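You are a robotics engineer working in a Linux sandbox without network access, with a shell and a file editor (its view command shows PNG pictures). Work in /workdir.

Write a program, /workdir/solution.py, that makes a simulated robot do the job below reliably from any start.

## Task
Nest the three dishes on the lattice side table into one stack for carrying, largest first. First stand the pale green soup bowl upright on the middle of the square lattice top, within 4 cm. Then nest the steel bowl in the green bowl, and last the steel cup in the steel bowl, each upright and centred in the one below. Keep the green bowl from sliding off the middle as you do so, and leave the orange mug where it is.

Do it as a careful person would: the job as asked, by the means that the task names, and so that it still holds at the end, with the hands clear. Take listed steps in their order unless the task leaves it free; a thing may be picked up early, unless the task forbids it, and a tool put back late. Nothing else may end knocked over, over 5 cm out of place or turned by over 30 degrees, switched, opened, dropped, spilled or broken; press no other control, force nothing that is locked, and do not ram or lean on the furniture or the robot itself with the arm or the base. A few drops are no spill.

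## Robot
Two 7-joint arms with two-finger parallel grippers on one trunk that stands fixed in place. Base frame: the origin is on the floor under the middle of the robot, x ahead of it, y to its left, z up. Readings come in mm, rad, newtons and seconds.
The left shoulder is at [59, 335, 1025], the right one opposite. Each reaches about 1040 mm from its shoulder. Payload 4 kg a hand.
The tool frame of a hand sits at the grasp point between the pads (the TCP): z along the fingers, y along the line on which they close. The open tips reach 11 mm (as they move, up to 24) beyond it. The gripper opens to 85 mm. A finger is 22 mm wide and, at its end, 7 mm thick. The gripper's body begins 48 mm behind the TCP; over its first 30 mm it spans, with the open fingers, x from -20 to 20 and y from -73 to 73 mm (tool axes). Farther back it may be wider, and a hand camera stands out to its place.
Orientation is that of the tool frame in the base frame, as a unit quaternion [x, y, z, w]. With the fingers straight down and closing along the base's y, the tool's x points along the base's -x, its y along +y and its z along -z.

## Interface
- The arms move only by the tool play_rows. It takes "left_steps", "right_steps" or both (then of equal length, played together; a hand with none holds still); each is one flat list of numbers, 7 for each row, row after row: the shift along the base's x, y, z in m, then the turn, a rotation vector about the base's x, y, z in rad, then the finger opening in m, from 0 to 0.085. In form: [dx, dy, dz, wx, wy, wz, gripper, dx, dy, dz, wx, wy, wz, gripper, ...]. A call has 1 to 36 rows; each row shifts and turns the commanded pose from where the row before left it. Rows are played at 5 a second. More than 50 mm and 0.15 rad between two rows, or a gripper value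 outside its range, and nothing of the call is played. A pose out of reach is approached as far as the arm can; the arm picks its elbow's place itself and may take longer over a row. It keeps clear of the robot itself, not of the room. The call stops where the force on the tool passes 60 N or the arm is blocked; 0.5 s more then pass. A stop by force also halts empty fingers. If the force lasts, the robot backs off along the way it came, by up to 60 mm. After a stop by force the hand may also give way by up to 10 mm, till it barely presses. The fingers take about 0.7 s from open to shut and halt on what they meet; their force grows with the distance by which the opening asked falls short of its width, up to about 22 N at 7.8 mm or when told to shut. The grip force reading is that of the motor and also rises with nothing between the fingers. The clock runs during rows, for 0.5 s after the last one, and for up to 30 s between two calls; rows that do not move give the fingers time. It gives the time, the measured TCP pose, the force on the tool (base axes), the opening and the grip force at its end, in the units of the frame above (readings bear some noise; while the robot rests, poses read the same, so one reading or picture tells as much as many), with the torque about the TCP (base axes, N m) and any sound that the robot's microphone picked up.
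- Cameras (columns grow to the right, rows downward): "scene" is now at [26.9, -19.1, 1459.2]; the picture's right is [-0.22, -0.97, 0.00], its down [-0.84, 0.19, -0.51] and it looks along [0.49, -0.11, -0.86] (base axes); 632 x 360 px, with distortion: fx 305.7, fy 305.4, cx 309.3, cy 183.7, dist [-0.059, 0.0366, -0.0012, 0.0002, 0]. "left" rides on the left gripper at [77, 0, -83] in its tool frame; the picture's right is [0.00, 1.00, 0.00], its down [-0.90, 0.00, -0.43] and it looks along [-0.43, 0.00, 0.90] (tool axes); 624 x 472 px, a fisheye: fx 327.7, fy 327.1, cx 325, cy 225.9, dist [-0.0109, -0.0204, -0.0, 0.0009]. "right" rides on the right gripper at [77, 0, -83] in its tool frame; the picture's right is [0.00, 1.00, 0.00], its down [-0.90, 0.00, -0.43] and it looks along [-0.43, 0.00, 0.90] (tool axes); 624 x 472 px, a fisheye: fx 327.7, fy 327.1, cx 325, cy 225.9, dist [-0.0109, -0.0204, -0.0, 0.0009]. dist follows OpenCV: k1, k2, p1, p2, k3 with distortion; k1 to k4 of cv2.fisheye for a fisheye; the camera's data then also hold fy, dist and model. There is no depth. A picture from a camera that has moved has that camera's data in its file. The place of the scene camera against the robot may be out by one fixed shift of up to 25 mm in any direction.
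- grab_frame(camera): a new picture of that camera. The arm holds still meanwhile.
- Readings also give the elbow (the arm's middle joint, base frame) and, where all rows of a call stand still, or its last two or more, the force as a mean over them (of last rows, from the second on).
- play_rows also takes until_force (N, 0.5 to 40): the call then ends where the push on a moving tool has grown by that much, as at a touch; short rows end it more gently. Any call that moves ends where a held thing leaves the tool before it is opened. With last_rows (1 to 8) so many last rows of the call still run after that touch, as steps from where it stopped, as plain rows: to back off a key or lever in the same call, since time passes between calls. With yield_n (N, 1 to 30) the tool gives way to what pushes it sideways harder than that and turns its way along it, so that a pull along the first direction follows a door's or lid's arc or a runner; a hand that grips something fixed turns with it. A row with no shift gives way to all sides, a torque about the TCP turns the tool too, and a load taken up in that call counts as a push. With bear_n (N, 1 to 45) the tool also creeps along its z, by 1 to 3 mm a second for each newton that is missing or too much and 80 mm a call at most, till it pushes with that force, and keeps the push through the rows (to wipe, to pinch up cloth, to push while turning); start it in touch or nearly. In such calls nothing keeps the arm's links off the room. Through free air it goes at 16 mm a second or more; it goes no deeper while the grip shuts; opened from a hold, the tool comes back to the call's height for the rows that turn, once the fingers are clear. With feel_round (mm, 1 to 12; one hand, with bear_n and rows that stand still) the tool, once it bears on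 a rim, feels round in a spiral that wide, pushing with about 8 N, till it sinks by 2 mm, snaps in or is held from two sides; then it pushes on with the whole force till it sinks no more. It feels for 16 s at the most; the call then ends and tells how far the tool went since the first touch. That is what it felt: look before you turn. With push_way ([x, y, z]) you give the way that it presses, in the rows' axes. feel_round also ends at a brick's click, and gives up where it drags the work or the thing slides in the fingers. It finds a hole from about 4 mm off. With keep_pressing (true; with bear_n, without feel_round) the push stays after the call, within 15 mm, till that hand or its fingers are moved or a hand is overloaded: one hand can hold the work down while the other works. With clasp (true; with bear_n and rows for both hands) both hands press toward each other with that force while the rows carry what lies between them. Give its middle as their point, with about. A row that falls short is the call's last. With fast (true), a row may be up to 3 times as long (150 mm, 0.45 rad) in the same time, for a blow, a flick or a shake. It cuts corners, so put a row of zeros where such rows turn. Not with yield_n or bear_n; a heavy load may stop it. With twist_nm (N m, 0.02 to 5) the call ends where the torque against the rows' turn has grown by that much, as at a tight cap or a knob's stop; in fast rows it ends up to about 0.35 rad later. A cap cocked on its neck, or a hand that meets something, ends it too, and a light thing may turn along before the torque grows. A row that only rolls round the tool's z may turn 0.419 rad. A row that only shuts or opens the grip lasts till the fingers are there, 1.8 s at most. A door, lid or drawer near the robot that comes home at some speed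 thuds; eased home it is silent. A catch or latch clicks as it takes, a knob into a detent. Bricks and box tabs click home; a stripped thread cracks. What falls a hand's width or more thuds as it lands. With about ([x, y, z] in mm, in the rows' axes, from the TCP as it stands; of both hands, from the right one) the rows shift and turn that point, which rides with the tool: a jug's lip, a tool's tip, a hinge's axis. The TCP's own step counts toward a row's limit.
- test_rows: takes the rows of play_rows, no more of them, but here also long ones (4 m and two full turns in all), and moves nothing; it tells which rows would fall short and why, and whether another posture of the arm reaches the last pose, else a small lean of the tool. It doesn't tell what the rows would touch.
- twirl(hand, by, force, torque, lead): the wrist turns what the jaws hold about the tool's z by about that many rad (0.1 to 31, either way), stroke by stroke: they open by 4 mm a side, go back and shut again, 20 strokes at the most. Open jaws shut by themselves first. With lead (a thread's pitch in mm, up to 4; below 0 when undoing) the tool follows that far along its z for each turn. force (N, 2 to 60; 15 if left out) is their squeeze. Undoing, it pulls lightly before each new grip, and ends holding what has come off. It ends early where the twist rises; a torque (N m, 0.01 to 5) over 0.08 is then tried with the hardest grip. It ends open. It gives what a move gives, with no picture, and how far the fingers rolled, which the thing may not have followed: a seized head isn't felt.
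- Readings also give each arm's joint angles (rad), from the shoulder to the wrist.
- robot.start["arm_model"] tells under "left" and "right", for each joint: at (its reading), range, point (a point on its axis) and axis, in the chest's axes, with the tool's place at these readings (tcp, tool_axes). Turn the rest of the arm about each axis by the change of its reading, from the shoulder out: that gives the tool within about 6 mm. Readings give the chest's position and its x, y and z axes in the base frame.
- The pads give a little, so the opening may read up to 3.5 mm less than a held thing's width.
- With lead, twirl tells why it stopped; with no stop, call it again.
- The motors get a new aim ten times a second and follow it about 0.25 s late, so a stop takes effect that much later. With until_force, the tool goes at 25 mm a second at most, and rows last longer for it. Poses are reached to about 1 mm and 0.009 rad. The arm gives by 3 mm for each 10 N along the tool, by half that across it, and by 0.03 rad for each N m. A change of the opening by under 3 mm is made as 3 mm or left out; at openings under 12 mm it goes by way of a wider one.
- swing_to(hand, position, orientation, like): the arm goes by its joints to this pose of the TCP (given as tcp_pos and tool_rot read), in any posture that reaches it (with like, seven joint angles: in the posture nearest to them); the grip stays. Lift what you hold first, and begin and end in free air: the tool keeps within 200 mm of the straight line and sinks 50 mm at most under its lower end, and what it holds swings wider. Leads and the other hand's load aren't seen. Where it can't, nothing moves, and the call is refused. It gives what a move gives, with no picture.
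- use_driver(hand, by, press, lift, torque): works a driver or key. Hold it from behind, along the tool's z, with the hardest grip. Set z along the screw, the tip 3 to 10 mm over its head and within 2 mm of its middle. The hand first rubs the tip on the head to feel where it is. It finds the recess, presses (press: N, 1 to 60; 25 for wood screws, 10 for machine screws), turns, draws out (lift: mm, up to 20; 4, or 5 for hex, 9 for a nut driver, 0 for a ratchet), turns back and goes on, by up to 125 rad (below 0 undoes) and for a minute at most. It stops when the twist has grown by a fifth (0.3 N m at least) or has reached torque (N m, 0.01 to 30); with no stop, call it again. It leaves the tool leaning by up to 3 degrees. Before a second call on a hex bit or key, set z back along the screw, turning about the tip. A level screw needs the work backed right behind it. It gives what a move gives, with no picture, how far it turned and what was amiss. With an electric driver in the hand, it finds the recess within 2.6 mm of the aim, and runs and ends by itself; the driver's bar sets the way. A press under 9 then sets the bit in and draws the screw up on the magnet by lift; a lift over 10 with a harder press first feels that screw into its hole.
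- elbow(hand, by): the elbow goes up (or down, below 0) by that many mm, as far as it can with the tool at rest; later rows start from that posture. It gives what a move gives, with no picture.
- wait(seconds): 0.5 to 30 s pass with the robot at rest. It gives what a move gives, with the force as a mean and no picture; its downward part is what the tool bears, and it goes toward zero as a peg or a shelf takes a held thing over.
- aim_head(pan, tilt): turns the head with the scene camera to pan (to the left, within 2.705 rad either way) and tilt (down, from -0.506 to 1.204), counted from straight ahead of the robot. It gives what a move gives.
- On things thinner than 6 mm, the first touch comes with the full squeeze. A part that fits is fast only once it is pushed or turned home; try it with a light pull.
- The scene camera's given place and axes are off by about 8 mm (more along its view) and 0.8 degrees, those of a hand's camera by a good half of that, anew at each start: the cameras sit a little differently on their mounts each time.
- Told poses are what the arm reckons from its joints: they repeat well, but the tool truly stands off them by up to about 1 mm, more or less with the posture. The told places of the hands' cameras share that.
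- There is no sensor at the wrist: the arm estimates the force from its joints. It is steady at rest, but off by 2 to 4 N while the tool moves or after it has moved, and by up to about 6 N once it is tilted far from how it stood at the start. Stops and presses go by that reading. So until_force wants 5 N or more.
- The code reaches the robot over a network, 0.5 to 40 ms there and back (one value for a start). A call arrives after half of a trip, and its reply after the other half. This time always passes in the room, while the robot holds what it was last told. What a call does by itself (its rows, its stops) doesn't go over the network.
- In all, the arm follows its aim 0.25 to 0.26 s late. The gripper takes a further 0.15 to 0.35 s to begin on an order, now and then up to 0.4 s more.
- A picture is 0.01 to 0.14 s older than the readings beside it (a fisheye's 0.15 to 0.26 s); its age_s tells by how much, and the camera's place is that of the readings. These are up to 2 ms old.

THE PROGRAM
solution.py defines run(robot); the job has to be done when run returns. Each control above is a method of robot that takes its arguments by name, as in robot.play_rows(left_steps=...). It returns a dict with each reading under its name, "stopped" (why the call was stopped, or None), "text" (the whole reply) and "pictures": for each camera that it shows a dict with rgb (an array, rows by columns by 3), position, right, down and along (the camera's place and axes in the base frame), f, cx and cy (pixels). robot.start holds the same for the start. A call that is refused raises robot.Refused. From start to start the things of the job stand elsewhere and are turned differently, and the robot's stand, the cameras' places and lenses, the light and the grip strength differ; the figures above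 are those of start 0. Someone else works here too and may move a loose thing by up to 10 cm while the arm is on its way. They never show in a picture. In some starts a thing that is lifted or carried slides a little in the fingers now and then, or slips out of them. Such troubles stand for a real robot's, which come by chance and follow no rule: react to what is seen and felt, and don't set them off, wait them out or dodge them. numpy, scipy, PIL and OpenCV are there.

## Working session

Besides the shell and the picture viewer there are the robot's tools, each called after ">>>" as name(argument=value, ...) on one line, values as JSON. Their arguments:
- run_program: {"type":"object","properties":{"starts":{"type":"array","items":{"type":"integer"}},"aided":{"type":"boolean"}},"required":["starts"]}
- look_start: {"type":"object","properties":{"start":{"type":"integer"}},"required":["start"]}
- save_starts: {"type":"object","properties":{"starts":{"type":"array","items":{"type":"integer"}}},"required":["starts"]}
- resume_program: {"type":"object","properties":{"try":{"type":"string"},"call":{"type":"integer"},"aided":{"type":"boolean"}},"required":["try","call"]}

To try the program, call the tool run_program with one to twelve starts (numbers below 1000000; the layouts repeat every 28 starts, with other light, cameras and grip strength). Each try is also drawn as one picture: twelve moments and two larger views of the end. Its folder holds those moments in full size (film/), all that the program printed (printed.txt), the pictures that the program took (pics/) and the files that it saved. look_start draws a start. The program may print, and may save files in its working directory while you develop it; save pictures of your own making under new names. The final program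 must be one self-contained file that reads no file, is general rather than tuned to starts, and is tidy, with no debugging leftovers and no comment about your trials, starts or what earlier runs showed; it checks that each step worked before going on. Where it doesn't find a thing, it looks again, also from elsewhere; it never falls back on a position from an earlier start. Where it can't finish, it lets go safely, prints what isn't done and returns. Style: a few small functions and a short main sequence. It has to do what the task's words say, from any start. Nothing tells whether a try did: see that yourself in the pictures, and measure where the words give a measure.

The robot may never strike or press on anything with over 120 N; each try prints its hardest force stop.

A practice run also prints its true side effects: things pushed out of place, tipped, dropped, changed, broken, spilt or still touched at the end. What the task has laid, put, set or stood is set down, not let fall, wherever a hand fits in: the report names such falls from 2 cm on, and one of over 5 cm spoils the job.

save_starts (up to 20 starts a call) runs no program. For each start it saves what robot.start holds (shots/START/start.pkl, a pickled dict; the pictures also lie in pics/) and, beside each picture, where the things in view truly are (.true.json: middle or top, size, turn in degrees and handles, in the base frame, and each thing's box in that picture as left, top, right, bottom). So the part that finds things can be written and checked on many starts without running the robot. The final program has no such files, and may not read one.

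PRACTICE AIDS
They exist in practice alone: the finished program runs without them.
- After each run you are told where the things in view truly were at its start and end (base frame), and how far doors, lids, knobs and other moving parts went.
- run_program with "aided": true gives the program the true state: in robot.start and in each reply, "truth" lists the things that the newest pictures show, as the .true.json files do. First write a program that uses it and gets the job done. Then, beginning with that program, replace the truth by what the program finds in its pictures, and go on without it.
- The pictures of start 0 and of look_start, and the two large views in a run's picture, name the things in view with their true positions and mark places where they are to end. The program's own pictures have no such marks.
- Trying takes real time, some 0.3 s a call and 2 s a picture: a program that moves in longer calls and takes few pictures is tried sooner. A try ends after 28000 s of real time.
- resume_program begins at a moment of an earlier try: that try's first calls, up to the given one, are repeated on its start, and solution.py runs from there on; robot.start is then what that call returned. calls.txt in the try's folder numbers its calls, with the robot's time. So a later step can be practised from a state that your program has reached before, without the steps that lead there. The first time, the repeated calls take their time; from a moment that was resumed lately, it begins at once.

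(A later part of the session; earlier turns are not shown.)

```bash
cd /workdir; cat dev/main.py; echo ------; cat dev/wrap.py; cat mk.sh
```

```text
"""Nests a green bowl, a steel bowl and a steel cup on the middle of a lattice side table.

Lengths are in mm and angles in rad, in the base frame. A dish is located by its rim, a circle of known
size. The hand cameras are calibrated on the lattice. The main loop looks at the table, moves the one
dish that is due and looks again, so a dish that was shifted or has slipped is simply taken up anew.
"""
from collections import namedtuple

import cv2
import numpy as np
from scipy.optimize import least_squares
from scipy.spatial.transform import Rotation

# flare: lean of the wall; floor: how far the dish raises the next one; depth: of the finger tips under the rim
Dish = namedtuple("Dish", "name radius height flare floor depth pinched")
GREEN = Dish("green bowl", 71, 61, 0.31, 8.5, 24, True)
STEEL = Dish("steel bowl", 49.5, 55, 0.05, 4.5, 19, True)
CUP = Dish("steel cup", 33.5, 79, 0.0, 0, 22, False)
MUG = Dish("orange mug", 38.5, 91, 0.0, 0, 0, False)
STACK = (GREEN, STEEL, CUP)

Rim = namedtuple("Rim", "middle axis score")
Table = namedtuple("Table", "middle yaw")
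Pose = namedtuple("Pose", "place axes")
Grip = namedtuple("Grip", "cost arm pick put")

UP = np.array([0.0, 0.0, 1.0])
PITCH = np.array([40.0, 38.0])  # of the lattice's 11 by 11 holes
CELLS = np.array([(i, j) for i in range(-5, 6) for j in range(-5, 6)])
MOUNT_DOUBT = np.array([4, 4, 8, 0.008, 0.008, 0.008])  # of a hand camera's place and turn
CAMERA = np.array([77, 0, -83])  # in the tool frame
WRIST = np.array([0, 0, -310])
ELBOW_UP = [0.4, 1.1, 0, 1.4, 0, 0.3, 0]
# Views of the table: the hand's heading toward the robot's other side, its lean, and how far back and up the camera is
SIDE_VIEW = (1.0, 0.8, 280, 410)
TOP_VIEWS = ((1.3, 0.55, 120, 380), (0.5, 0.45, 60, 430), (-0.3, 0.6, 100, 340))
SEEN = 0.45  # least edge score of a rim, summed over the pictures


class GiveUp(Exception):
    """The job cannot be carried on."""


# ---------------------------------------------------------------- geometry

def turn(vector):
    return Rotation.from_rotvec(vector).as_matrix()


def unit(vectors):
    return vectors / (np.linalg.norm(vectors, axis=-1, keepdims=True) + 1e-9)


def level(heading):
    return np.array([np.cos(heading), np.sin(heading), 0.0])


def apart(a, b):
    """Level distance between points."""
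    return np.linalg.norm((a - b)[..., :2], axis=-1)


def angle(a, b):
    return np.arccos(np.clip(a @ b, -1, 1))


def tip_over(a, b):
    """The shortest turn that takes direction a to b."""
    return turn(unit(np.cross(a, b)) * angle(a, b))


def raised(pose, height):
    return Pose(pose.place + height * UP, pose.axes)


def square(half, step):
    """A level grid of points round the origin."""
    ticks = np.arange(-half, half + step / 2, step)
    x, y = np.meshgrid(ticks, ticks, indexing="ij")
    return np.stack([x, y, 0 * x], -1)


def remounted(pic, fix):
    """The picture with its camera shifted and turned, in the camera's own axes."""
    axes = np.array([pic["right"], pic["down"], pic["along"]])
    right, down, along = turn(fix[3:]).T @ axes
    return dict(pic, position=pic["position"] + fix[:3] @ axes, right=right, down=down, along=along)


def project(pic, points):
    """Pixels of points, with the radial part of the lens's distortion."""
    local = (points - pic["position"]) @ np.array([pic["right"], pic["down"], pic["along"]]).T
    off = np.hypot(local[..., 0], local[..., 1]) + 1e-9
    bend, k = np.minimum(np.arctan2(off, local[..., 2]), 1.3), pic["dist"]
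    r, terms = (bend, k[:4]) if pic["model"] == "fisheye" else (np.tan(bend), (k[0], k[1], k[4]))
    scale = r * np.polyval([*terms[::-1], 1], r * r) / off
    return local[..., :2] * scale[..., None] * [pic["f"], pic["fy"]] + [pic["cx"], pic["cy"]]


def sample(image, pixels):
    return cv2.remap(image, pixels.astype(np.float32), None, cv2.INTER_LINEAR)


def blur(image, sigma):
    return cv2.GaussianBlur(image, (0, 0), sigma)


# ---------------------------------------------------------------- seeing the lattice

def brightness(pic, points):
    return np.log(sample(pic["rgb"], project(pic, points)).mean(-1, dtype=np.float32) + 15)


def hole_places(table, cells=CELLS):
    return table.middle + np.pad(cells * PITCH, ((0, 0), (0, 1))) @ turn(table.yaw * UP).T


def hole_map(pic, plane, step):
    """Where a spot of the plane is darker than all the wood round it, from 0 to 1."""
    light = brightness(pic, plane)
    ring = np.abs(np.linalg.norm(square(20, step), axis=-1) - 19.5) <= step / 2
    wood = cv2.erode(blur(light, 2 / step), ring.astype(np.uint8))
    return np.clip((wood - blur(light, 4 / step)) / 0.1, 0, 1)


def match_lattice(pics, near, reach, rises, degrees, step=4):
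    """The table within reach of `near` that has most holes where the pictures show some, and their share."""
    best, size, edge = (near, 0), 2 * reach // step + 1, 300 // step
    for rise in rises:
        plane = square(300 + reach, step) + near.middle + rise * UP
        holes = blur(np.mean([hole_map(pic, plane, step) for pic in pics], 0), 3 / step)
        for yaw in near.yaw + np.radians(degrees):
            spots = np.round(hole_places(Table(0, yaw))[:, :2] / step).astype(int) + edge
            score = sum(holes[i:i + size, j:j + size] for i, j in spots) / len(spots)
            i, j = np.unravel_index(score.argmax(), score.shape)
            if score[i, j] > best[1]:
                best = Table(plane[i + edge, j + edge], yaw), score[i, j]
    return best


def find_holes(pic, table):
    """The cells of the lattice that show as clean holes, and the places where they show."""
    table, _ = match_lattice([pic], table, 16, range(-16, 17, 8), [-1, 0, 1])
    patch = square(21, 1.5)
    frame = np.abs(patch).max(-1) > 17
    patch = patch @ turn(table.yaw * UP).T
    spots, clean = hole_places(table), np.zeros(len(CELLS), bool)
    for k, spot in enumerate(spots):
        for _ in range(3):
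            light = brightness(pic, spot + patch)
            shade = np.median(light[frame]) - light
            dark = np.clip((shade - 0.05) / 0.12, 0, 1) * ~frame + 1e-9
            spot += np.tensordot(dark, patch) / dark.sum()
        clean[k] = 100 < dark.sum() < 285 and np.abs(shade[frame]).max() < 0.25
    return CELLS[clean], project(pic, spots)[clean]


def calibrate(shots, table):
    """Fits the table and both cameras' mounts to the holes in (hand number, picture) pairs.

    Returns them with the number of holes that agree, for the camera that has fewer."""
    def misses(v):
        fixes = v[4:].reshape(2, 6) * MOUNT_DOUBT
        return [project(remounted(pic, fixes[hand]), hole_places(Table(v[:3], v[3]), cells)) - pixels
                for (hand, pic), (cells, pixels) in zip(shots, holes)]

    v, fixes = np.r_[table.middle, table.yaw, np.zeros(12)], np.zeros((2, 6))
    for loss in ("soft_l1", "cauchy"):
        holes = [find_holes(remounted(pic, fixes[hand]), table) for hand, pic in shots]
        v = least_squares(lambda v: np.r_[np.vstack(misses(v)).ravel(), v[4:]], v,
                          loss=loss, f_scale=0.7, x_scale="jac").x
        fixes = v[4:].reshape(2, 6) * MOUNT_DOUBT
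        mended = [remounted(pic, fixes[hand]) for hand, pic in shots]
        table, _ = match_lattice(mended, Table(v[:3], v[3]), 120, [0], [0])
        v[:2] += (np.round((table.middle - v[:3]) @ turn(v[3] * UP) / [*PITCH, 1]) * [*PITCH, 0] @ turn(-v[3] * UP))[:2]
    agree = np.bincount([hand for hand, _ in shots], [np.sum(np.abs(miss).max(1) < 1.5) for miss in misses(v)])
    return Table(v[:3], v[3]), fixes, agree.min()


# ---------------------------------------------------------------- seeing rims

def edge_field(rgb):
    """Edges evened out for contrast, as double-angle vectors: dark to light counts like light to dark."""
    tone = blur(np.sqrt(rgb.astype(np.float32) + 8), 0.8)
    gx, gy = cv2.Sobel(tone, -1, 1, 0, scale=1 / 8), cv2.Sobel(tone, -1, 0, 1, scale=1 / 8)
    size = np.sqrt((gx * gx + gy * gy).sum(-1)) + 1e-6
    field = np.dstack([(gx * gx - gy * gy).sum(-1), (2 * gx * gy).sum(-1)])
    return field / (2 * size * (blur(size, 3) + 0.06))[..., None]


def circles(middles, axes, radius, count=48):
    side = unit(np.cross(axes, [0.3, 0.8, 0.5]))[:, None]
    round_ = np.arange(count)[:, None] * 2 * np.pi / count
    return middles[:, None] + radius * (side * np.cos(round_) + np.cross(axes[:, None], side) * np.sin(round_))


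def rim_scorer(pics, dish, near, softness):
    """A function that tells, for many poses of a rim, how well edges run along it in each picture."""
    sigmas = [max(0.6, softness * pic["f"] / np.linalg.norm(near - pic["position"])) for pic in pics]
    fields = [blur(pic["edges"], sigma) * float(np.hypot(1, sigma / 1.4)) for pic, sigma in zip(pics, sigmas)]

    def scores(middles, axes):
        points, result = circles(middles, axes, dish.radius), []
        for pic, field in zip(pics, fields):
            pixels = project(pic, points)
            u, v = np.moveaxis(unit(np.roll(pixels, 1, 1) - np.roll(pixels, -1, 1)), -1, 0)
            edges = sample(field, pixels)
            result.append(np.minimum(edges[..., 0] * (v * v - u * u) - edges[..., 1] * 2 * u * v, 1).mean(1))
        return np.array(result)
    return scores


def fit_rim(pics, dish, guess, shift, rise, tilt):
    """The best rim round a guess, by a narrowing random search that begins with that shift, rise and tilt."""
    random = np.random.default_rng(0)
    spread = np.array([shift, shift, rise, tilt, tilt, tilt])
    poses = np.r_[guess.middle, guess.axis][None]
    for softness in (2.5, 1):
        scores = rim_scorer(pics, dish, guess.middle, softness)
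        for _ in range(4):
            tries = poses[random.integers(len(poses), size=800)] + random.normal(size=(800, 6)) * spread
            poses = np.vstack([poses, tries])
            poses[:, 3:] = unit(poses[:, 3:])
            each = scores(poses[:, :3], poses[:, 3:])
            order = np.argsort(-each.sum(0))[:16]
            poses, spread = poses[order], spread * 0.62
    return Rim(poses[0, :3], poses[0, 3:], each[:, order[0]])


def nested_rim(dish, rims):
    """Where the dish's rim belongs in the dish before it."""
    host = STACK[STACK.index(dish) - 1]
    return Rim(rims[host].middle + (dish.height + host.floor - host.height) * UP, UP, None)


def find_rim(pics, dish, table, rims):
    """The likeliest rim of a dish that stands on the table clear of `rims`, or in the dish before it."""
    spots = square(215, 5).reshape(-1, 3) @ turn(table.yaw * UP).T + table.middle + dish.height * UP
    for other, rim in rims.items():
        spots = spots[apart(spots, rim.middle) > other.radius + dish.radius - 15]
    score = rim_scorer(pics, dish, table.middle, 2.5)(spots, np.tile(UP, (len(spots), 1))).sum(0)
    found = [fit_rim(pics, dish, Rim(spots[score.argmax()], UP, None), 3, 1.5, 0)]
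    if dish in STACK[1:] and STACK[STACK.index(dish) - 1] in rims:
        found.append(fit_rim(pics, dish, nested_rim(dish, rims), 6, 3, 0.08))
    return max(found, key=lambda rim: rim.score.sum())


def find_rims(pics, table):
    """The rims of all things that the pictures show clearly."""
    rims = {}
    for dish in (GREEN, STEEL, CUP, MUG):
        rim = find_rim(pics, dish, table, rims)
        if rim.score.sum() > SEEN:
            rims[dish] = rim
    return rims


# ---------------------------------------------------------------- the arms

class Arm:
    """One arm with its gripper and camera."""

    def __init__(self, robot, side):
        self.robot, self.side, self.sign = robot, side, 1 if side == "left" else -1
        self.shoulder = np.add(robot.start["chest position"], robot.start["arm_model"][side]["point"][1])
        self.opening, self.fix = 85, np.zeros(6)
        self.read(robot.start)

    def read(self, reply):
        axes = Rotation.from_quat(reply[self.side + "_tool_rot"]).as_matrix()
        self.pose = Pose(np.array(reply[self.side + "_tcp_pos"], float), axes)
        self.gap, self.stopped = reply[self.side + "_finger_gap"], reply["stopped"]

    def steps(self, rows):
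        return {self.side + "_steps": [float(x) for row in rows for x in (*row, self.opening / 1000)]}

    def rows(self, poses, pace):
        """Rows through the poses, about `pace` mm long and easing in and out of each pose."""
        rows = []
        for start, end in zip([self.pose, *poses], poses):
            shift, twist = end.place - start.place, Rotation.from_matrix(end.axes @ start.axes.T).as_rotvec()
            count = int(max(np.linalg.norm(shift) / pace, np.linalg.norm(twist) / 0.07)) + 1
            rows += [np.r_[shift / 1000, twist] * part for part in -np.diff(np.cos(np.linspace(0, np.pi, count + 1))) / 2]
        return rows

    def at(self, pose):
        return np.linalg.norm(self.pose.place - pose.place) < 6 and np.abs(self.pose.axes - pose.axes).max() < 0.05

    def move(self, *poses, pace=20, **limits):
        """Goes straight from pose to pose; tells whether it got to the last one."""
        rows = self.rows(poses, pace)
        for k in range(0, len(rows), 36):
            self.read(self.robot.play_rows(**self.steps(rows[k:k + 36]), **limits))
            if self.stopped:
                return False
        return self.at(poses[-1])

    def can_move(self, *poses):
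        rows = [np.r_[(b.place - a.place) / 1000, Rotation.from_matrix(b.axes @ a.axes.T).as_rotvec()]
                for a, b in zip([self.pose, *poses], poses)]
        return "fall short" not in self.robot.test_rows(**self.steps(rows))["text"]

    def swing(self, pose):
        """Goes through free air to a pose, ending with the elbow up and the wrist far from its stops."""
        try:
            self.read(self.robot.swing_to(hand=self.side, position=pose.place.tolist(), like=ELBOW_UP,
                                          orientation=Rotation.from_matrix(pose.axes).as_quat().tolist()))
        except self.robot.Refused:
            return self.can_move(pose) and self.move(pose)
        return self.at(pose)

    def open(self, opening):
        self.opening = opening
        self.read(self.robot.play_rows(**self.steps([np.zeros(6)])))

    def holds(self, dish):
        return 1.2 < self.gap < 14 if dish.pinched else abs(self.gap - 2 * dish.radius - 3) < 10

    def picture(self):
        pic = self.robot.grab_frame(camera=self.side)["pictures"][self.side]
        return dict(remounted(pic, self.fix), edges=edge_field(pic["rgb"]))

    def view(self, table, heading, lean, back, height):
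        """Brings the camera to a view of the table."""
        ahead = level(-self.sign * heading)
        axes = np.column_stack([ahead, np.cross(ahead, UP), -UP]) @ turn([0, lean, 0])
        return self.swing(Pose(table.middle - back * ahead + height * UP - axes @ CAMERA, axes))

    def withdraw(self, table):
        """Rises clear of the dishes and goes to the side, from where the camera sees the whole table."""
        short = table.middle[2] + 190 - self.pose.place[2]
< truncated lines 333-393 >
....append(look([arm])[0])
            arm.withdraw(table)
        rims = find_rims(pics[-2:], table)
    return rims


# ---------------------------------------------------------------- planning

def grip_pose(dish, rim, heading, side, lean):
    """The tool on a rim: it pinches a bowl's wall on that side, or spans the cup, leaning along the heading."""
    ahead = level(heading)
    out = side * np.cross(UP, ahead)
    down = -np.cos(dish.flare) * UP - np.sin(dish.flare) * out
    axes = np.column_stack([ahead, np.cross(down, ahead), down]) @ turn([0, lean, 0])
    tips = 24 if dish.pinched else 17
    place = (dish.pinched * dish.radius * out - 9 * np.sin(lean) * ahead
             + (dish.depth - tips * np.cos(lean) - 5 * abs(np.sin(lean))) * down)
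    tilt = tip_over(UP, rim.axis)
    return Pose(rim.middle + tilt @ place, tilt @ axes)


def hand_outline(opening):
    """Points on the outside of the fingers, the gripper's body and the camera, in the tool frame."""
    half = opening / 2
    finger = ((11, half + 7, 22), (11, half + 14, 0), (19, half + 28, -25), (20, 73, -50), (35, 60, -80))
    return np.array([(a * x, b * y, z) for x, y, z in finger for a in (-1, 0, 1) for b in (-1, 1)]
                    + [CAMERA + (a, b, 20) for a in (-20, 20) for b in (-20, 20)])


def holds_inside(host, host_rim, dish, rim):
    return host.radius > dish.radius and apart(rim.middle, host_rim.middle) < host.radius


def approach_opening(dish, rims):
    nested = any(holds_inside(host, rim, dish, rims[dish]) for host, rim in rims.items())
    return 85 if not dish.pinched else 16 if nested else 36


def pose_cost(arm, pose, outline, things, table):
    """How awkward a tool pose is: by the arm's stretch, the wrist's twist and the room round the hand."""
    wrist = pose.place + pose.axes @ WRIST - arm.shoulder
    stretch = max(np.linalg.norm(wrist), np.linalg.norm(wrist + 130 * UP))
    twist = angle(pose.axes[:, 1], unit(np.cross(wrist, UP)))
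    points = pose.place + outline @ pose.axes.T
    room = min([points[:, 2].min() - table.middle[2]]
               + [np.maximum(apart(points, rim.middle) - thing.radius - 2, points[:, 2] - rim.middle[2]).min()
                  for thing, rim in things.items()])
    if stretch > 718 or twist > 1.9 or room < 3:
        return np.inf
    return 0.3 * twist ** 2 + max(0, 25 - room) ** 2 / 50 + max(0, stretch - 690) / 60


def plan_grips(arms, table, rims, dish, goal):
    """Ways to take the dish from its place to the goal, the easiest first."""
    outline, grips = hand_outline(approach_opening(dish, rims)), []
    for arm in arms:
        across = max(0, -arm.sign * (rims[dish].middle - table.middle)[1]) / 100
        for side in (1, -1) if dish.pinched else (1,):
            for lean in np.radians(range(0, 46, 5)):
                ends = []
                for rim in (rims[dish], goal):
                    things = {thing: at for thing, at in rims.items()
                              if thing != dish and not holds_inside(thing, at, dish, rim)}
                    poses = [grip_pose(dish, rim, heading, side, lean) for heading in np.radians(range(0, 360, 12))]
                    ends.append(min(((pose_cost(arm, pose, outline, things, table), pose) for pose in poses),
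                                    key=lambda pair: pair[0]))
                grips.append(Grip(ends[0][0] + ends[1][0] + 2 * lean + across, arm, ends[0][1], ends[1][1]))
    return sorted((grip for grip in grips if grip.cost < np.inf), key=lambda grip: grip.cost)


def room_at(spots, dish, things):
    """Level gap between the dish, were it at these spots, and the nearest of the things."""
    gaps = [apart(spots, rim.middle) - thing.radius - dish.radius - 2 for thing, rim in things.items()]
    return np.min(gaps + [np.full(len(spots), 100.0)], 0)


def without(rims, *dishes):
    return {dish: rim for dish, rim in rims.items() if dish not in dishes}


def middle_spot(table, things):
    """The free place for the green bowl nearest to the table's middle, if there is one close to it."""
    spots = square(22, 2).reshape(-1, 3) + table.middle + GREEN.height * UP
    off, room = apart(spots, table.middle), room_at(spots, GREEN, things)
    cost = np.where((off <= 22) & (room > 6), off + 2 * np.maximum(0, 12 - room), np.inf)
    return Rim(spots[cost.argmin()], UP, None) if cost.min() < np.inf else None


def spare_spot(table, rims, dish):
    """A free place near by to stand a dish out of the way, off the green bowl's way to the middle."""
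    spots = square(160, 10).reshape(-1, 3) @ turn(table.yaw * UP).T + table.middle + dish.height * UP
    way = np.linspace(rims[GREEN].middle, table.middle, 8)
    room = np.min([room_at(spots, dish, {**without(rims, dish), GREEN: Rim(at, UP, None)}) for at in way], 0)
    cost = apart(spots, rims[dish].middle) + 0.5 * spots[:, 0] + 20 * np.maximum(0, 30 - room)
    return Rim(spots[cost.argmin()], UP, None)


def in_place(dish, table, rims):
    if dish not in rims or angle(rims[dish].axis, UP) > 0.14:
        return False
    if dish == GREEN:
        return apart(rims[dish].middle, table.middle) < 32
    off = rims[dish].middle - nested_rim(dish, rims).middle
    return np.hypot(*off[:2]) < 9 and abs(off[2]) < 8


def next_move(table, rims):
    """The dish to move now and where to; None once the stack stands."""
    due = next((dish for dish in STACK if not in_place(dish, table, rims)), None)
    if due is None:
        return None
    if due not in rims:
        raise GiveUp(f"the {due.name} was not found standing on the table")
    others = [dish for dish in STACK[::-1] if dish in rims and dish != due]
    hosts = (due, GREEN) if due == STEEL else (due,)
    blockers = [dish for dish in others if any(holds_inside(host, rims[host], dish, rims[dish]) for host in hosts)]
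    goal = middle_spot(table, without(rims, GREEN)) if due == GREEN else nested_rim(due, rims)
    if goal is None and not blockers:
        if not others or middle_spot(table, without(rims, *STACK)) is None:
            raise GiveUp("the middle of the table is not free")
        blockers = sorted(others, key=lambda dish: apart(rims[dish].middle, table.middle) - dish.radius)
    return (blockers[0], spare_spot(table, rims, blockers[0])) if blockers else (due, goal)


def travel_height(dish, start, end, things, table):
    """Height of the rim at which the dish's foot clears the table and whatever is on the way."""
    way = np.linspace(start, end, 40)
    tops = [rim.middle[2] for thing, rim in things.items()
            if room_at(way, dish, {thing: rim}).min() < min(10, room_at(way[[0, -1]], dish, {thing: rim}).min() - 1)
            or room_at(way, dish, {thing: rim}).min() < 4]
    return max([table.middle[2], *tops]) + dish.height + 20


# ---------------------------------------------------------------- handling

def take(arms, table, rims, dish, grip):
    """Comes down on the dish, checking on the way that nothing has been moved, and shuts the fingers."""
    arm, pick = grip.arm, grip.pick
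    arm.open(approach_opening(dish, rims))
    if not arm.move(raised(pick, 60), until_force=10):
        return False
    now = find_rims(look(arms), table)
    if dish not in now or any(apart(now[thing].middle, rims[thing].middle) > 10 for thing in now if thing in rims):
        return False
    pick = Pose(pick.place + now[dish].middle - rims[dish].middle, pick.axes)
    rims[dish] = now[dish]
    if not arm.move(raised(pick, 35), pick, pace=5, until_force=8):
        return False
    rim = fit_rim(look(arms), dish, rims[dish], 4, 2, 0.02)
    if rim.score.sum() < SEEN or apart(rim.middle, rims[dish].middle) > 7:
        return False
    arm.open(0)
    return arm.holds(dish)


def carried(rim, before, after):
    """The rim after the tool that holds it has gone from one pose to another."""
    change = after.axes @ before.axes.T
    return Rim(after.place + change @ (rim.middle - before.place), change @ rim.axis, rim.score)


def see_held(pics, dish, expected):
    """The held dish's rim, which may have slid in the fingers."""
    rim = fit_rim(pics, dish, expected, 6, 6, 0.1)
    return rim if rim.score.sum() > SEEN else expected


def pose_for(arm, rim, goal, axes):
    """The tool pose, turned about as in `axes`, that brings the held rim to the goal."""
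    held = carried(rim, arm.pose, Pose(np.zeros(3), axes))
    mend = tip_over(held.axis, goal.axis)
    return Pose(goal.middle - mend @ held.middle, mend @ axes)


def bring(arms, arm, table, rims, dish, goal, axes):
    """Carries the held dish to the goal and lowers it till it stands; rims[dish] follows it all the way."""
    def go(*poses, **how):
        before = arm.pose
        arrived = arm.move(*poses, **how)
        rims[dish] = carried(rims[dish], before, arm.pose)
        return arrived and arm.holds(dish)

    height = travel_height(dish, rims[dish].middle, goal.middle, without(rims, dish), table)
    put = pose_for(arm, rims[dish], goal, axes)
    if not go(raised(arm.pose, max(0, height - rims[dish].middle[2])), raised(put, height - goal.middle[2]), pace=14):
        return False
    pics = look(arms)
    rims[dish] = see_held(pics, dish, rims[dish])
    put = pose_for(arm, rims[dish], goal, axes)
    if not go(raised(put, height - goal.middle[2]), raised(put, 14), pace=10):
        return False
    rims[dish] = see_held(look(arms), dish, rims[dish])
    put = pose_for(arm, rims[dish], goal, axes)
    go(raised(put, 10), raised(put, -2), pace=2, until_force=6)
    return arm.holds(dish) and rims[dish].middle[2] < goal.middle[2] + 10


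def let_go(arm, dish):
    arm.open({GREEN: 28, STEEL: 14, CUP: 85}[dish])
    arm.move(raised(arm.pose, 45), pace=8)


def move_dish(arms, table, rims, dish, goal):
    """One try at moving a dish; the hand ends empty and out of the way."""
    grip = None
    for option in plan_grips(arms, table, rims, dish, goal)[:6]:
        if grip and option.arm is not grip.arm:
            grip.arm.withdraw(table)
        grip = option
        if grip.arm.swing(raised(grip.pick, 130)) and grip.arm.can_move(
                grip.pick, raised(grip.pick, 95), raised(grip.put, 85), grip.put, raised(grip.put, 100)):
            break
    else:
        raise GiveUp(f"no hand can take the {dish.name} to its place")
    arm, origin = grip.arm, rims[dish]
    if take(arms, table, rims, dish, grip):
        if not bring(arms, arm, table, rims, dish, goal, grip.put.axes) and arm.holds(dish):
            bring(arms, arm, table, rims, dish, origin, grip.pick.axes)
    if arm.opening == 0:
        let_go(arm, dish)
    arm.withdraw(table)


def run(robot):
    arms = [Arm(robot, "left"), Arm(robot, "right")]
    try:
        table = measure_table(robot, arms)
        for _ in range(14):
            rims = survey(arms, table)
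            move = next_move(table, rims)
            if move is None:
                print("The three dishes stand nested on the middle of the table.")
                return
            move_dish(arms, table, rims, *move)
        raise GiveUp("too many tries")
    except GiveUp as reason:
        print(f"The stack is not finished: {reason}.")
------


# ======== development wrapper
import pickle as _pk, time as _tm, builtins as _b
np.set_printoptions(suppress=True, linewidth=200, precision=2)
_LOG = open('log.txt', 'w'); _ST = dict(t=0, n=0, truth={}, ev=[], pics=0)
_N = {GREEN: 'soup bowl', STEEL: 'steel rice bowl', CUP: 'steel cup', MUG: 'mug'}
def _log(*a): _b.print('%5.1f' % _ST['t'], *a, file=_LOG, flush=True)
def _true(d):
    t = _ST['truth'].get(_N[d]); return t and (t['centre'], t['tilt'])
def _err(d, r):
    t = _ST['truth'].get(_N[d])
    if not t or d == MUG: return '%s %s s%s' % (d.name[:7], r.middle.round(), r.score)
    return '%s %s e%s tilt %.0f/%d s%s' % (d.name[:7], r.middle.round(), (r.middle - r.axis * (d.height / 2 - (d == CUP) * .5) - t['centre']).round(1), np.degrees(angle(r.axis, UP)), t['tilt'], r.score)
class _Rob:
    def __init__(s, r): s.r = r; s.start = r.start; s.Refused = r.Refused
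    def __getattr__(s, name):
        def f(**kw):
            _ST['n'] += 1
            try: out = getattr(s.r, name)(**kw)
            except s.Refused as e: _log('REFUSED', name, e); _ST['ev'].append('refused'); raise
            _ST['t'] = out.get('time', _ST['t'])
            for t in out.get('truth') or []:
                if 'centre' in t: _ST['truth'][t['name']] = t
                elif 'top' in t: _ST['top'] = t['top']
            if name in ('play_rows', 'swing_to'):
                h = kw.get('hand') or ('left' if 'left_steps' in kw else 'right')
                _log('  #%d' % _ST['n'], name, h, out[h + '_tcp_pos'], 'gap', out[h + '_finger_gap'], 'F', out[h + '_contact_force'], 'q', np.array(out[h + '_joint angles']), (out['stopped'] or '')[:75])
                if out['stopped'] and 'as was asked' not in out['stopped']: _ST['ev'].append('stop@%d:%s' % (_ST['n'], out['stopped'][25:60]))
                for l in out['text'].split('\n'):
                    if 'sound' in l or 'heard' in l or 'short' in l: _log('     ', l[:200])
            if name == 'test_rows' and 'fall short' in out['text']: _log('TEST', out['text'][:200]); _ST['ev'].append('test')
            return out
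        return f
def _wrap(name, after):
    f = globals()[name]
    def g(*a, **k):
        t = _tm.process_time(); r = f(*a, **k); after(r, a, _tm.process_time() - t); return r
    globals()[name] = g
def _save(r, a, t):
    _ST['pics'] += 1
    _pk.dump(dict(pics=[{k: v for k, v in p.items() if k != 'edges'} for p in r], truth=dict(_ST['truth']), table=_ST.get('table'), t=_ST['t'], n=_ST['n'],
                  arms=[(x.side, tuple(x.pose), x.gap) for x in a[0]]), open('look_%02d.pkl' % _ST['pics'], 'wb'))
    _log('LOOK', _ST['pics'], '#%d' % _ST['n'])
def _tab(r, a, t): _ST['table'] = tuple(r); _log('TABLE', r, 'err', r.middle - _ST.get('top', 0), [x.fix for x in a[1]], '%.1fs' % t)
_wrap('look', _save)
_wrap('measure_table', _tab)
_wrap('calibrate', lambda r, a, t: _log('CAL agree', r[2]))
_wrap('find_rims', lambda r, a, t: _log('RIMS %.1fs' % t, *['\n         ' + _err(d, x) for d, x in r.items()]))
_wrap('see_held', lambda r, a, t: _log('HELD', _err(a[1], r), 'vs expected', r.middle - a[2].middle, '%.1f deg' % np.degrees(angle(r.axis, a[2].axis))))
_wrap('next_move', lambda r, a, t: (_log('NEXT', r and (r[0].name, r[1].middle)), _ST['ev'].append(r and r[0].name[-7:].replace(' ', ''))))
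_wrap('plan_grips', lambda r, a, t: _log('PLAN %.1fs' % t, len(r), [(round(g.cost, 2), g.arm.side) for g in r[:3]]))
_wrap('take', lambda r, a, t: (_log('TAKE', r), r or _ST['ev'].append('NOTAKE')))
_wrap('bring', lambda r, a, t: (_log('BRING', r), r or _ST['ev'].append('NOBRING')))
_run = run
def run(robot):
    _run(_Rob(robot)); _b.print(*_ST['ev'])
#!/bin/sh
cat /workdir/dev/main.py /workdir/dev/wrap.py > /workdir/solution.py && python3 -m py_compile /workdir/solution.py && date
```

```bash
cd /workdir; ls runs/009_start12 runs/009_start4; cat runs/009_start12/log.txt | cut -c1-260 | head -150
```

```text
runs/009_start12:
calls.txt
film
film.png
log.txt
look_01.pkl
look_02.pkl
look_03.pkl
look_04.pkl
look_05.pkl
look_06.pkl
look_07.pkl
look_08.pkl
look_09.pkl
look_10.pkl
look_11.pkl
look_12.pkl
look_13.pkl
look_14.pkl
look_15.pkl
look_16.pkl
look_17.pkl
look_18.pkl
look_19.pkl
look_20.pkl
look_21.pkl
look_22.pkl
look_23.pkl
look_24.pkl
look_25.pkl
look_26.pkl
look_27.pkl
look_28.pkl
look_29.pkl
look_30.pkl
look_31.pkl
look_32.pkl
look_33.pkl
look_34.pkl
look_35.pkl
look_36.pkl
look_37.pkl
look_38.pkl
look_39.pkl
look_40.pkl
look_41.pkl
look_42.pkl
look_43.pkl
look_44.pkl
look_45.pkl
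look_46.pkl
look_47.pkl
look_48.pkl
look_49.pkl
look_50.pkl
look_51.pkl
look_52.pkl
look_53.pkl
look_54.pkl
look_55.pkl
look_56.pkl
look_57.pkl
look_58.pkl
look_59.pkl
look_60.pkl
look_61.pkl
look_62.pkl
look_63.pkl
look_64.pkl
look_65.pkl
look_66.pkl
look_67.pkl
pics
printed.txt
solution.py

runs/009_start4:
calls.txt
film
film.png
log.txt
look_01.pkl
look_02.pkl
look_03.pkl
look_04.pkl
look_05.pkl
look_06.pkl
look_07.pkl
look_08.pkl
look_09.pkl
look_10.pkl
look_11.pkl
look_12.pkl
look_13.pkl
look_14.pkl
look_15.pkl
look_16.pkl
look_17.pkl
look_18.pkl
look_19.pkl
look_20.pkl
look_21.pkl
look_22.pkl
look_23.pkl
look_24.pkl
look_25.pkl
look_26.pkl
look_27.pkl
look_28.pkl
look_29.pkl
pics
printed.txt
solution.py
  5.3   #1 swing_to left [549.5, 298.2, 797.2] gap 85.3 F [-1.5, -1.1, -3.6] q [-1.02  1.14 -0.98  2.    0.31  0.19  1.19] 
 12.1   #2 swing_to right [550.0, -162.7, 796.7] gap 85.3 F [-0.9, 1.3, 0.4] q [-0.56  0.98 -0.74  2.1   0.83 -0.19  0.35] 
 14.3   #3 swing_to left [660.0, 205.1, 768.6] gap 85.3 F [-1.7, 0.4, -2.9] q [-0.52  1.21 -0.95  1.42  0.53  0.68  1.  ] 
 15.3 LOOK 1 #5
 19.4   #6 swing_to left [616.4, 112.8, 822.3] gap 85.3 F [1.0, -2.2, -1.5] q [ 0.16  0.72 -0.25  1.77  0.35  0.24 -0.14] 
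 20.4 LOOK 2 #8
 24.0   #9 swing_to left [586.6, 33.2, 728.1] gap 85.3 F [-0.2, -2.3, -3.6] q [ 1.22  1.12  0.76  1.68 -0.44  0.26 -0.8 ] 
 25.0 LOOK 3 #11
 31.6   #12 swing_to left [550.2, 299.3, 797.1] gap 85.3 F [-1.5, -0.2, -3.7] q [-1.03  1.15 -1.    1.99  0.43  0.21  1.07] 
 32.6 LOOK 4 #14
 35.5   #15 swing_to right [659.3, -68.8, 769.0] gap 85.3 F [-0.4, 0.0, 0.9] q [-0.22  1.16 -0.83  1.38  0.44  0.56  0.85] 
 36.6 LOOK 5 #17
 40.4   #18 swing_to right [616.0, 23.4, 821.8] gap 85.3 F [-2.5, -0.2, 1.0] q [ 0.55  0.8  -0.05  1.54  0.2   0.36 -0.25] 
 41.4 LOOK 6 #20
 44.6   #21 swing_to right [586.6, 102.4, 727.4] gap 85.3 F [0.6, -0.2, 1.1] q [ 1.35  1.31  0.95  1.24 -0.52  0.68 -0.98] 
 45.6 LOOK 7 #23
 51.7   #24 swing_to right [550.2, -162.7, 797.1] gap 85.3 F [-0.7, 3.5, -0.2] q [-0.55  0.97 -0.73  2.1   0.83 -0.2   0.34] 
 52.7 LOOK 8 #26
 52.7 CAL agree 241.0
 52.7 TABLE Table(middle=array([703.84,  45.62, 495.22]), yaw=np.float64(0.8218914461684632)) err [-0.16 -0.38  0.22] [array([ 1.96,  1.05, -7.14, -0.  , -0.01, -0.  ]), array([-0.03,  3.47, -4.43, -0.  , -0.  , -0.01])] 3.0s
 55.6 LOOK 9 #29
 55.6 RIMS 0.7s 
         green b [668. -25. 551.] e[ 1.8 -1.2 -5.2] tilt 0/0 s[0.14 0.58] 
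         steel b [490.  47. 549.] e[ 0.5 -1.6 -1.3] tilt 0/0 s[0.77 0.78] 
         steel c [777. 135. 575.] e[-0.2 -0.4  1.5] tilt 0/0 s[0.85 0.91] 
         orange  [887.  25. 585.] s[0.65 0.56]
 55.6 NEXT ('green bowl', array([701.84,  43.62, 556.22]))
 55.6 PLAN 0.4s 40 [(np.float64(0.15), 'right'), (np.float64(0.26), 'right'), (np.float64(0.26), 'right')]
 60.8   #30 swing_to right [683.2, -94.7, 681.5] gap 85.3 F [-0.4, 1.0, 1.0] q [ 0.1   1.28 -0.32  0.91 -0.01  0.96  0.02] 
 62.1   #32 play_rows right [683.1, -94.7, 681.5] gap 36.3 F [-0.5, 0.9, 0.6] q [ 0.1   1.28 -0.32  0.92 -0.    0.96  0.02] 
 65.4   #33 play_rows right [681.8, -94.9, 610.8] gap 36.3 F [-0.8, 2.1, 1.3] q [ 0.11  1.41 -0.31  0.86 -0.    0.9   0.05] 
 66.4 LOOK 10 #36
 66.4 RIMS 0.6s 
         green b [667. -26. 556.] e[ 0.9 -1.7 -0.3] tilt 0/0 s[0.15 0.66] 
         steel b [491.  48. 549.] e[ 1.1 -1.2 -1.2] tilt 0/0 s[0.77 0.28] 
         steel c [776. 134. 575.] e[-0.7 -0.5  1.5] tilt 0/0 s[0.83 0.63] 
         orange  [893.  21. 580.] s[0.67 0.  ]
 70.5   #37 play_rows right [681.6, -94.9, 556.1] gap 36.3 F [0.2, 0.8, 1.3] q [ 0.12  1.52 -0.31  0.78 -0.    0.87  0.07] 
 71.5 LOOK 11 #40
 73.2   #41 play_rows right [681.6, -94.5, 556.6] gap 6.1 F [-0.1, 1.6, 1.1] q [ 0.12  1.52 -0.31  0.78 -0.    0.87  0.08] 
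 73.2 TAKE True
 75.7   #42 play_rows right [687.3, -26.5, 575.6] gap 6.1 F [-0.3, 0.8, -1.4] q [ 0.26  1.44 -0.2   0.91 -0.13  0.66 -0.39] 
 76.7 LOOK 12 #45
 76.7 HELD green b [704.  55. 562.] e[  1.2  16.  -13.1] tilt 7/1 s[0.16 0.58] vs expected [  2.17  12.86 -12.92] 7.4 deg
 78.1   #46 play_rows right [684.9, -35.4, 594.5] gap 6.1 F [-1.3, 0.9, -0.9] q [ 0.34  1.38 -0.09  0.91 -0.09  0.73 -0.5 ] 
 79.2 LOOK 13 #49
 79.2 HELD green b [706.  49. 572.] e[ 10.   28.1 -12.7] tilt 17/7 s[0.28 0.48] vs expected [3.75 5.72 0.68] 16.3 deg
 84.0   #50 play_rows right [685.1, -32.7, 599.7] gap 6.1 F [0.2, 2.6, -2.4] q [ 0.46  1.64  0.06  0.22 -0.02  1.38 -0.67] 
 84.0 BRING True
 85.8   #51 play_rows right [684.8, -32.3, 599.1] gap 27.9 F [-0.6, 2.2, 2.2] q [ 0.46  1.64  0.06  0.21 -0.02  1.38 -0.67] 
 87.5   #52 play_rows right [686.1, -31.1, 645.0] gap 27.9 F [-0.7, 1.2, -2.0] q [ 0.47  1.53  0.05  0.32 -0.02  1.38 -0.67] 
 88.8   #53 play_rows right [685.2, -31.6, 685.0] gap 27.9 F [1.2, 0.6, 0.5] q [ 0.47  1.45  0.05  0.38 -0.02  1.41 -0.67] 
 90.1   #54 play_rows right [685.7, -31.2, 685.4] gap 84.8 F [-0.3, -0.4, 0.0] q [ 0.47  1.46  0.05  0.36 -0.02  1.42 -0.67] 
 95.4   #55 swing_to right [555.5, -184.4, 791.7] gap 84.8 F [-0.4, 1.3, 1.7] q [-0.65  1.03 -0.8   2.07  0.86 -0.12  0.39] 
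 96.4 LOOK 14 #58
 96.4 RIMS 0.6s 
         green b [691.   4. 552.] e[ 3.  -0.4 -4.3] tilt 0/0 s[0.15 0.53] 
         steel b [491.  48. 549.] e[ 0.5 -1.5 -1.3] tilt 0/0 s[0.77 0.74] 
         steel c [777. 135. 575.] e[ 0.2 -0.3  1.4] tilt 0/0 s[0.85 0.9 ] 
         orange  [889.  26. 585.] s[0.63 0.63]
 96.4 NEXT ('green bowl', array([701.84,  43.62, 556.22]))
 96.4 PLAN 0.3s 40 [(np.float64(0.17), 'right'), (np.float64(0.17), 'right'), (np.float64(0.26), 'right')]
101.0   #59 swing_to right [690.7, -67.0, 681.7] gap 84.8 F [-0.4, 0.4, -0.5] q [ 0.17  1.26 -0.23  0.95 -0.1   0.87 -0.17] 
102.5   #61 play_rows right [690.7, -67.0, 681.6] gap 35.9 F [-0.5, 0.1, -0.4] q [ 0.17  1.26 -0.23  0.95 -0.1   0.87 -0.17] 
105.8   #62 play_rows right [691.0, -67.0, 612.3] gap 35.9 F [-0.3, 1.5, 1.2] q [ 0.17  1.39 -0.23  0.89 -0.11  0.81 -0.13] 
106.8 LOOK 15 #65
106.8 RIMS 0.6s 
         green b [689.   2. 555.] e[ 1.4 -2.1 -1.7] tilt 0/0 s[0.17 0.61] 
         steel b [491.  48. 550.] e[ 1.1 -0.8 -0.3] tilt 0/0 s[0.78 0.05] 
         steel c [777. 134. 575.] e[-0.1 -0.6  1.1] tilt 0/0 s[0.84 0.83] 
         orange  [895.  19. 579.] s[0.76 0.  ]
111.1   #66 play_rows right [689.5, -69.5, 554.7] gap 35.9 F [0.9, 0.9, 0.5] q [ 0.18  1.5  -0.23  0.83 -0.11  0.76 -0.12] 
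112.1 LOOK 16 #69
113.7   #70 play_rows right [689.5, -69.0, 555.4] gap 4.4 F [1.4, 1.2, 1.4] q [ 0.18  1.49 -0.23  0.83 -0.11  0.76 -0.12] 
113.7 TAKE True
115.6   #71 play_rows right [686.9, -26.7, 576.1] gap 4.4 F [-3.2, -0.4, -3.0] q [ 0.27  1.43 -0.17  0.91 -0.17  0.67 -0.36] 
116.6 LOOK 17 #74
116.6 HELD green b [698.  55. 564.] e[  2.8  18.2 -10.7] tilt 10/1 s[0.25 0.49] vs expected [ -2.23  12.08 -11.13] 10.3 deg
118.2   #75 play_rows right [691.2, -34.6, 595.9] gap 4.4 F [-0.1, -0.2, -1.3] q [ 0.38  1.45 -0.03  0.7  -0.11  0.94 -0.53] 
119.2 LOOK 18 #78
119.2 HELD green b [704.  51. 572.] e[  1.9  27.  -11.9] tilt 11/11 s[0.19 0.48] vs expected [1.69 6.41 2.06] 10.8 deg
123.0   #79 play_rows right [689.2, -36.7, 593.2] gap 4.4 F [-0.7, 1.6, -0.9] q [ 0.5   1.46  0.1   0.68 -0.03  0.96 -0.66] 
123.0 BRING True
124.8   #80 play_rows right [689.2, -36.6, 593.2] gap 27.9 F [-1.1, 0.9, 0.8] q [ 0.5   1.46  0.1   0.68 -0.04  0.96 -0.66] 
126.5   #81 play_rows right [688.9, -36.8, 637.3] gap 27.9 F [-1.2, -0.1, 0.7] q [ 0.5   1.37  0.1   0.74 -0.03  1.   -0.66] 
127.7   #82 play_rows right [688.4, -36.8, 685.6] gap 27.9 F [-0.5, -0.5, -0.6] q [ 0.5   1.29  0.1   0.77 -0.03  1.05 -0.66] 
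129.0   #83 play_rows right [688.7, -36.7, 685.3] gap 85.3 F [-0.3, -0.6, -0.3] q [ 0.5   1.29  0.1   0.77 -0.03  1.05 -0.66] 
133.0   #84 swing_to right [555.7, -184.8, 792.1] gap 85.3 F [0.0, 0.9, 0.7] q [-0.65  1.03 -0.8   2.07  0.87 -0.12  0.39] 
134.1 LOOK 19 #87
134.1 RIMS 0.6s 
         green b [702.   8. 554.] e[ 3.   0.2 -2.3] tilt 0/0 s[0.12 0.58] 
         steel b [491.  47. 549.] e[ 0.7 -1.6 -1.5] tilt 0/0 s[0.78 0.73] 
         steel c [777. 135. 576.] e[ 0.1 -0.4  1.5] tilt 0/0 s[0.86 0.9 ] 
         orange  [889.  26. 586.] s[0.6  0.62]
134.1 NEXT ('green bowl', array([701.84,  43.62, 556.22]))
134.1 PLAN 0.3s 40 [(np.float64(0.17), 'right'), (np.float64(0.17), 'right'), (np.float64(0.27), 'right')]
138.9   #88 swing_to right [701.7, -62.9, 683.8] gap 85.3 F [-0.4, 0.8, 0.6] q [ 0.18  1.28 -0.22  0.88 -0.11  0.92 -0.17] 
140.5   #90 play_rows right [702.1, -63.0, 684.2] gap 35.9 F [-0.5, 1.6, 0.3] q [ 0.18  1.28 -0.22  0.88 -0.11  0.91 -0.18] 
143.8   #91 play_rows right [702.0, -62.7, 614.7] gap 35.9 F [-0.9, 0.9, 0.7] q [ 0.18  1.41 -0.23  0.81 -0.11  0.86 -0.14] 
144.8 LOOK 20 #94
144.8 RIMS 0.6s 
         green b [700.   7. 556.] e[ 0.9 -0.8 -0.2] tilt 0/0 s[0.15 0.61] 
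         steel b [491.  48. 550.] e[ 1.  -1.  -0.7] tilt 0/0 s[0.78 0.14] 
         steel c [777. 135. 576.] e[-0.3 -0.5  1.5] tilt 0/0 s[0.84 0.84] 
         orange  [893.  21. 580.] s[0.67 0.  ]
148.9   #95 play_rows right [699.6, -63.9, 556.1] gap 35.9 F [0.8, 1.2, 2.1] q [ 0.19  1.52 -0.23  0.74 -0.11  0.82 -0.12] 
149.9 LOOK 21 #98
151.4   #99 play_rows right [699.5, -63.5, 556.9] gap 6.3 F [0.1, 2.2, 2.5] q [ 0.19  1.52 -0.22  0.74 -0.11  0.82 -0.12] 
151.4 TAKE True
153.1   #100 play_rows right [687.5, -25.7, 576.6] gap 6.3 F [1.2, 2.0, -2.0] q [ 0.27  1.43 -0.17  0.91 -0.17  0.66 -0.36] 
154.1 LOOK 22 #103
154.1 HELD green b [705.  60. 561.] e[  3.   23.5 -13.8] tilt 12/0 s[0.25 0.52] vs expected [  1.77  16.68 -14.86] 12.4 deg
155.8   #104 play_rows right [684.7, -37.0, 604.1] gap 6.3 F [0.0, 0.1, -0.5] q [ 0.41  1.38  0.01  0.84 -0.1   0.84 -0.56] 
156.8 LOOK 23 #107
156.8 HELD green b [704.  47. 575.] e[  5.9  29.8 -13.1] tilt 13/12 s[0.2  0.47] vs expected [1.44 3.61 3.58] 12.8 deg
160.0   #108 play_rows right [683.8, -32.1, 601.7] gap 6.3 F [-2.0, -1.4, -1.0] q [ 0.53  1.53  0.14  0.48 -0.03  1.18 -0.7 ] 
160.0 BRING True
161.1   #109 play_rows right [684.1, -32.5, 601.6] gap 27.9 F [-1.6, 0.0, 1.9] q [ 0.52  1.54  0.14  0.45 -0.03  1.21 -0.7 ] 
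162.8   #110 play_rows right [684.5, -32.8, 646.2] gap 27.9 F [-1.1, 1.1, 0.2] q [ 0.53  1.45  0.14  0.51 -0.02  1.24 -0.69] 
163.8   #111 play_rows right [683.7, -32.2, 685.3] gap 27.9 F [-2.6, 1.5, 0.7] q [ 0.53  1.38  0.14  0.55 -0.02  1.27 -0.69] 
165.1   #112 play_rows right [684.2, -32.3, 685.2] gap 85.3 F [-2.2, 1.4, 0.9] q [ 0.53  1.38  0.14  0.55 -0.02  1.27 -0.69] 
169.8   #113 swing_to right [555.9, -185.1, 792.1] gap 85.3 F [-0.2, 0.3, 0.2] q [-0.65  1.02 -0.8   2.08  0.87 -0.12  0.38] 
170.8 LOOK 24 #116
170.8 RIMS 0.6s 
         green b [693.  -4. 553.] e[ 2.  -0.5 -3.8] tilt 0/0 s[0.16 0.54] 
         steel b [491.  47. 549.] e[ 0.6 -1.6 -1.5] tilt 0/0 s[0.78 0.72] 
         steel c [777. 135. 575.] e[-0.  -0.4  1.2] tilt 0/0 s[0.85 0.9 ] 
         orange  [889.  26. 585.] s[0.65 0.62]
170.8 NEXT ('green bowl', array([701.84,  43.62, 556.22]))
170.8 PLAN 0.4s 40 [(np.float64(0.17), 'right'), (np.float64(0.17), 'right'), (np.float64(0.27), 'right')]
175.4   #117 swing_to right [692.9, -74.8, 682.3] gap 85.3 F [0.2, -1.4, 0.0] q [ 0.16  1.26 -0.24  0.94 -0.09  0.88 -0.17] 
176.9   #119 play_rows right [692.9, -74.7, 682.6] gap 36.3 F [0.7, 1.2, -1.4] q [ 0.15  1.26 -0.24  0.94 -0.1   0.88 -0.16] 
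180.2   #120 play_rows right [693.5, -74.1, 612.5] gap 36.3 F [-0.9, 0.9, 1.7] q [ 0.16  1.39 -0.24  0.89 -0.1   0.81 -0.13] 
181.3 LOOK 25 #123
181.3 RIMS 0.6s 
         green b [692.  -5. 556.] e[ 0.5 -2.1 -0.5] tilt 0/0 s[0.17 0.64] 
         steel b [491.  48. 550.] e[ 1.2 -0.6 -0.6] tilt 0/0 s[0.77 0.02] 
         steel c [777. 134. 575.] e[-0.4 -0.6  1.2] tilt 0/0 s[0.83 0.82] 
         orange  [893.  20. 580.] s[0.71 0.  ]
185.4   #124 play_rows right [691.1, -76.5, 556.0] gap 36.3 F [-0.7, 1.8, 2.4] q [ 0.16  1.49 -0.24  0.84 -0.1   0.75 -0.11] 
186.4 LOOK 26 #127
187.8   #128 play_rows right [691.2, -76.1, 556.4] gap 4.0 F [-0.2, 1.6, 1.6] q [ 0.16  1.49 -0.23  0.84 -0.1   0.75 -0.11] 
187.8 TAKE True
189.5   #129 play_rows right [687.2, -25.9, 576.2] gap 4.0 F [-1.2, 1.1, -1.4] q [ 0.27  1.43 -0.17  0.91 -0.16  0.66 -0.36] 
190.5 LOOK 27 #132
190.5 HELD green b [698.  55. 565.] e[  1.2  16.7 -10.3] tilt 9/1 s[0.24 0.53] vs expected [ -3.29  11.48 -10.95] 8.9 deg
192.1   #133 play_rows right [690.9, -35.0, 593.5] gap 4.0 F [-0.9, 1.0, -2.9] q [ 0.36  1.43 -0.04  0.77 -0.12  0.87 -0.51] 
193.2 LOOK 28 #136
193.2 HELD green b [706.  50. 571.] e[ 10.1  28.1 -10.4] tilt 16/9 s[0.3  0.41] vs expected [4.33 6.8  1.26] 16.1 deg
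197.4   #137 play_rows right [687.2, -36.2, 596.0] gap 4.0 F [-1.7, 2.4, -1.6] q [ 0.44  1.72  0.39  0.02 -0.39  1.51 -0.66] 
```

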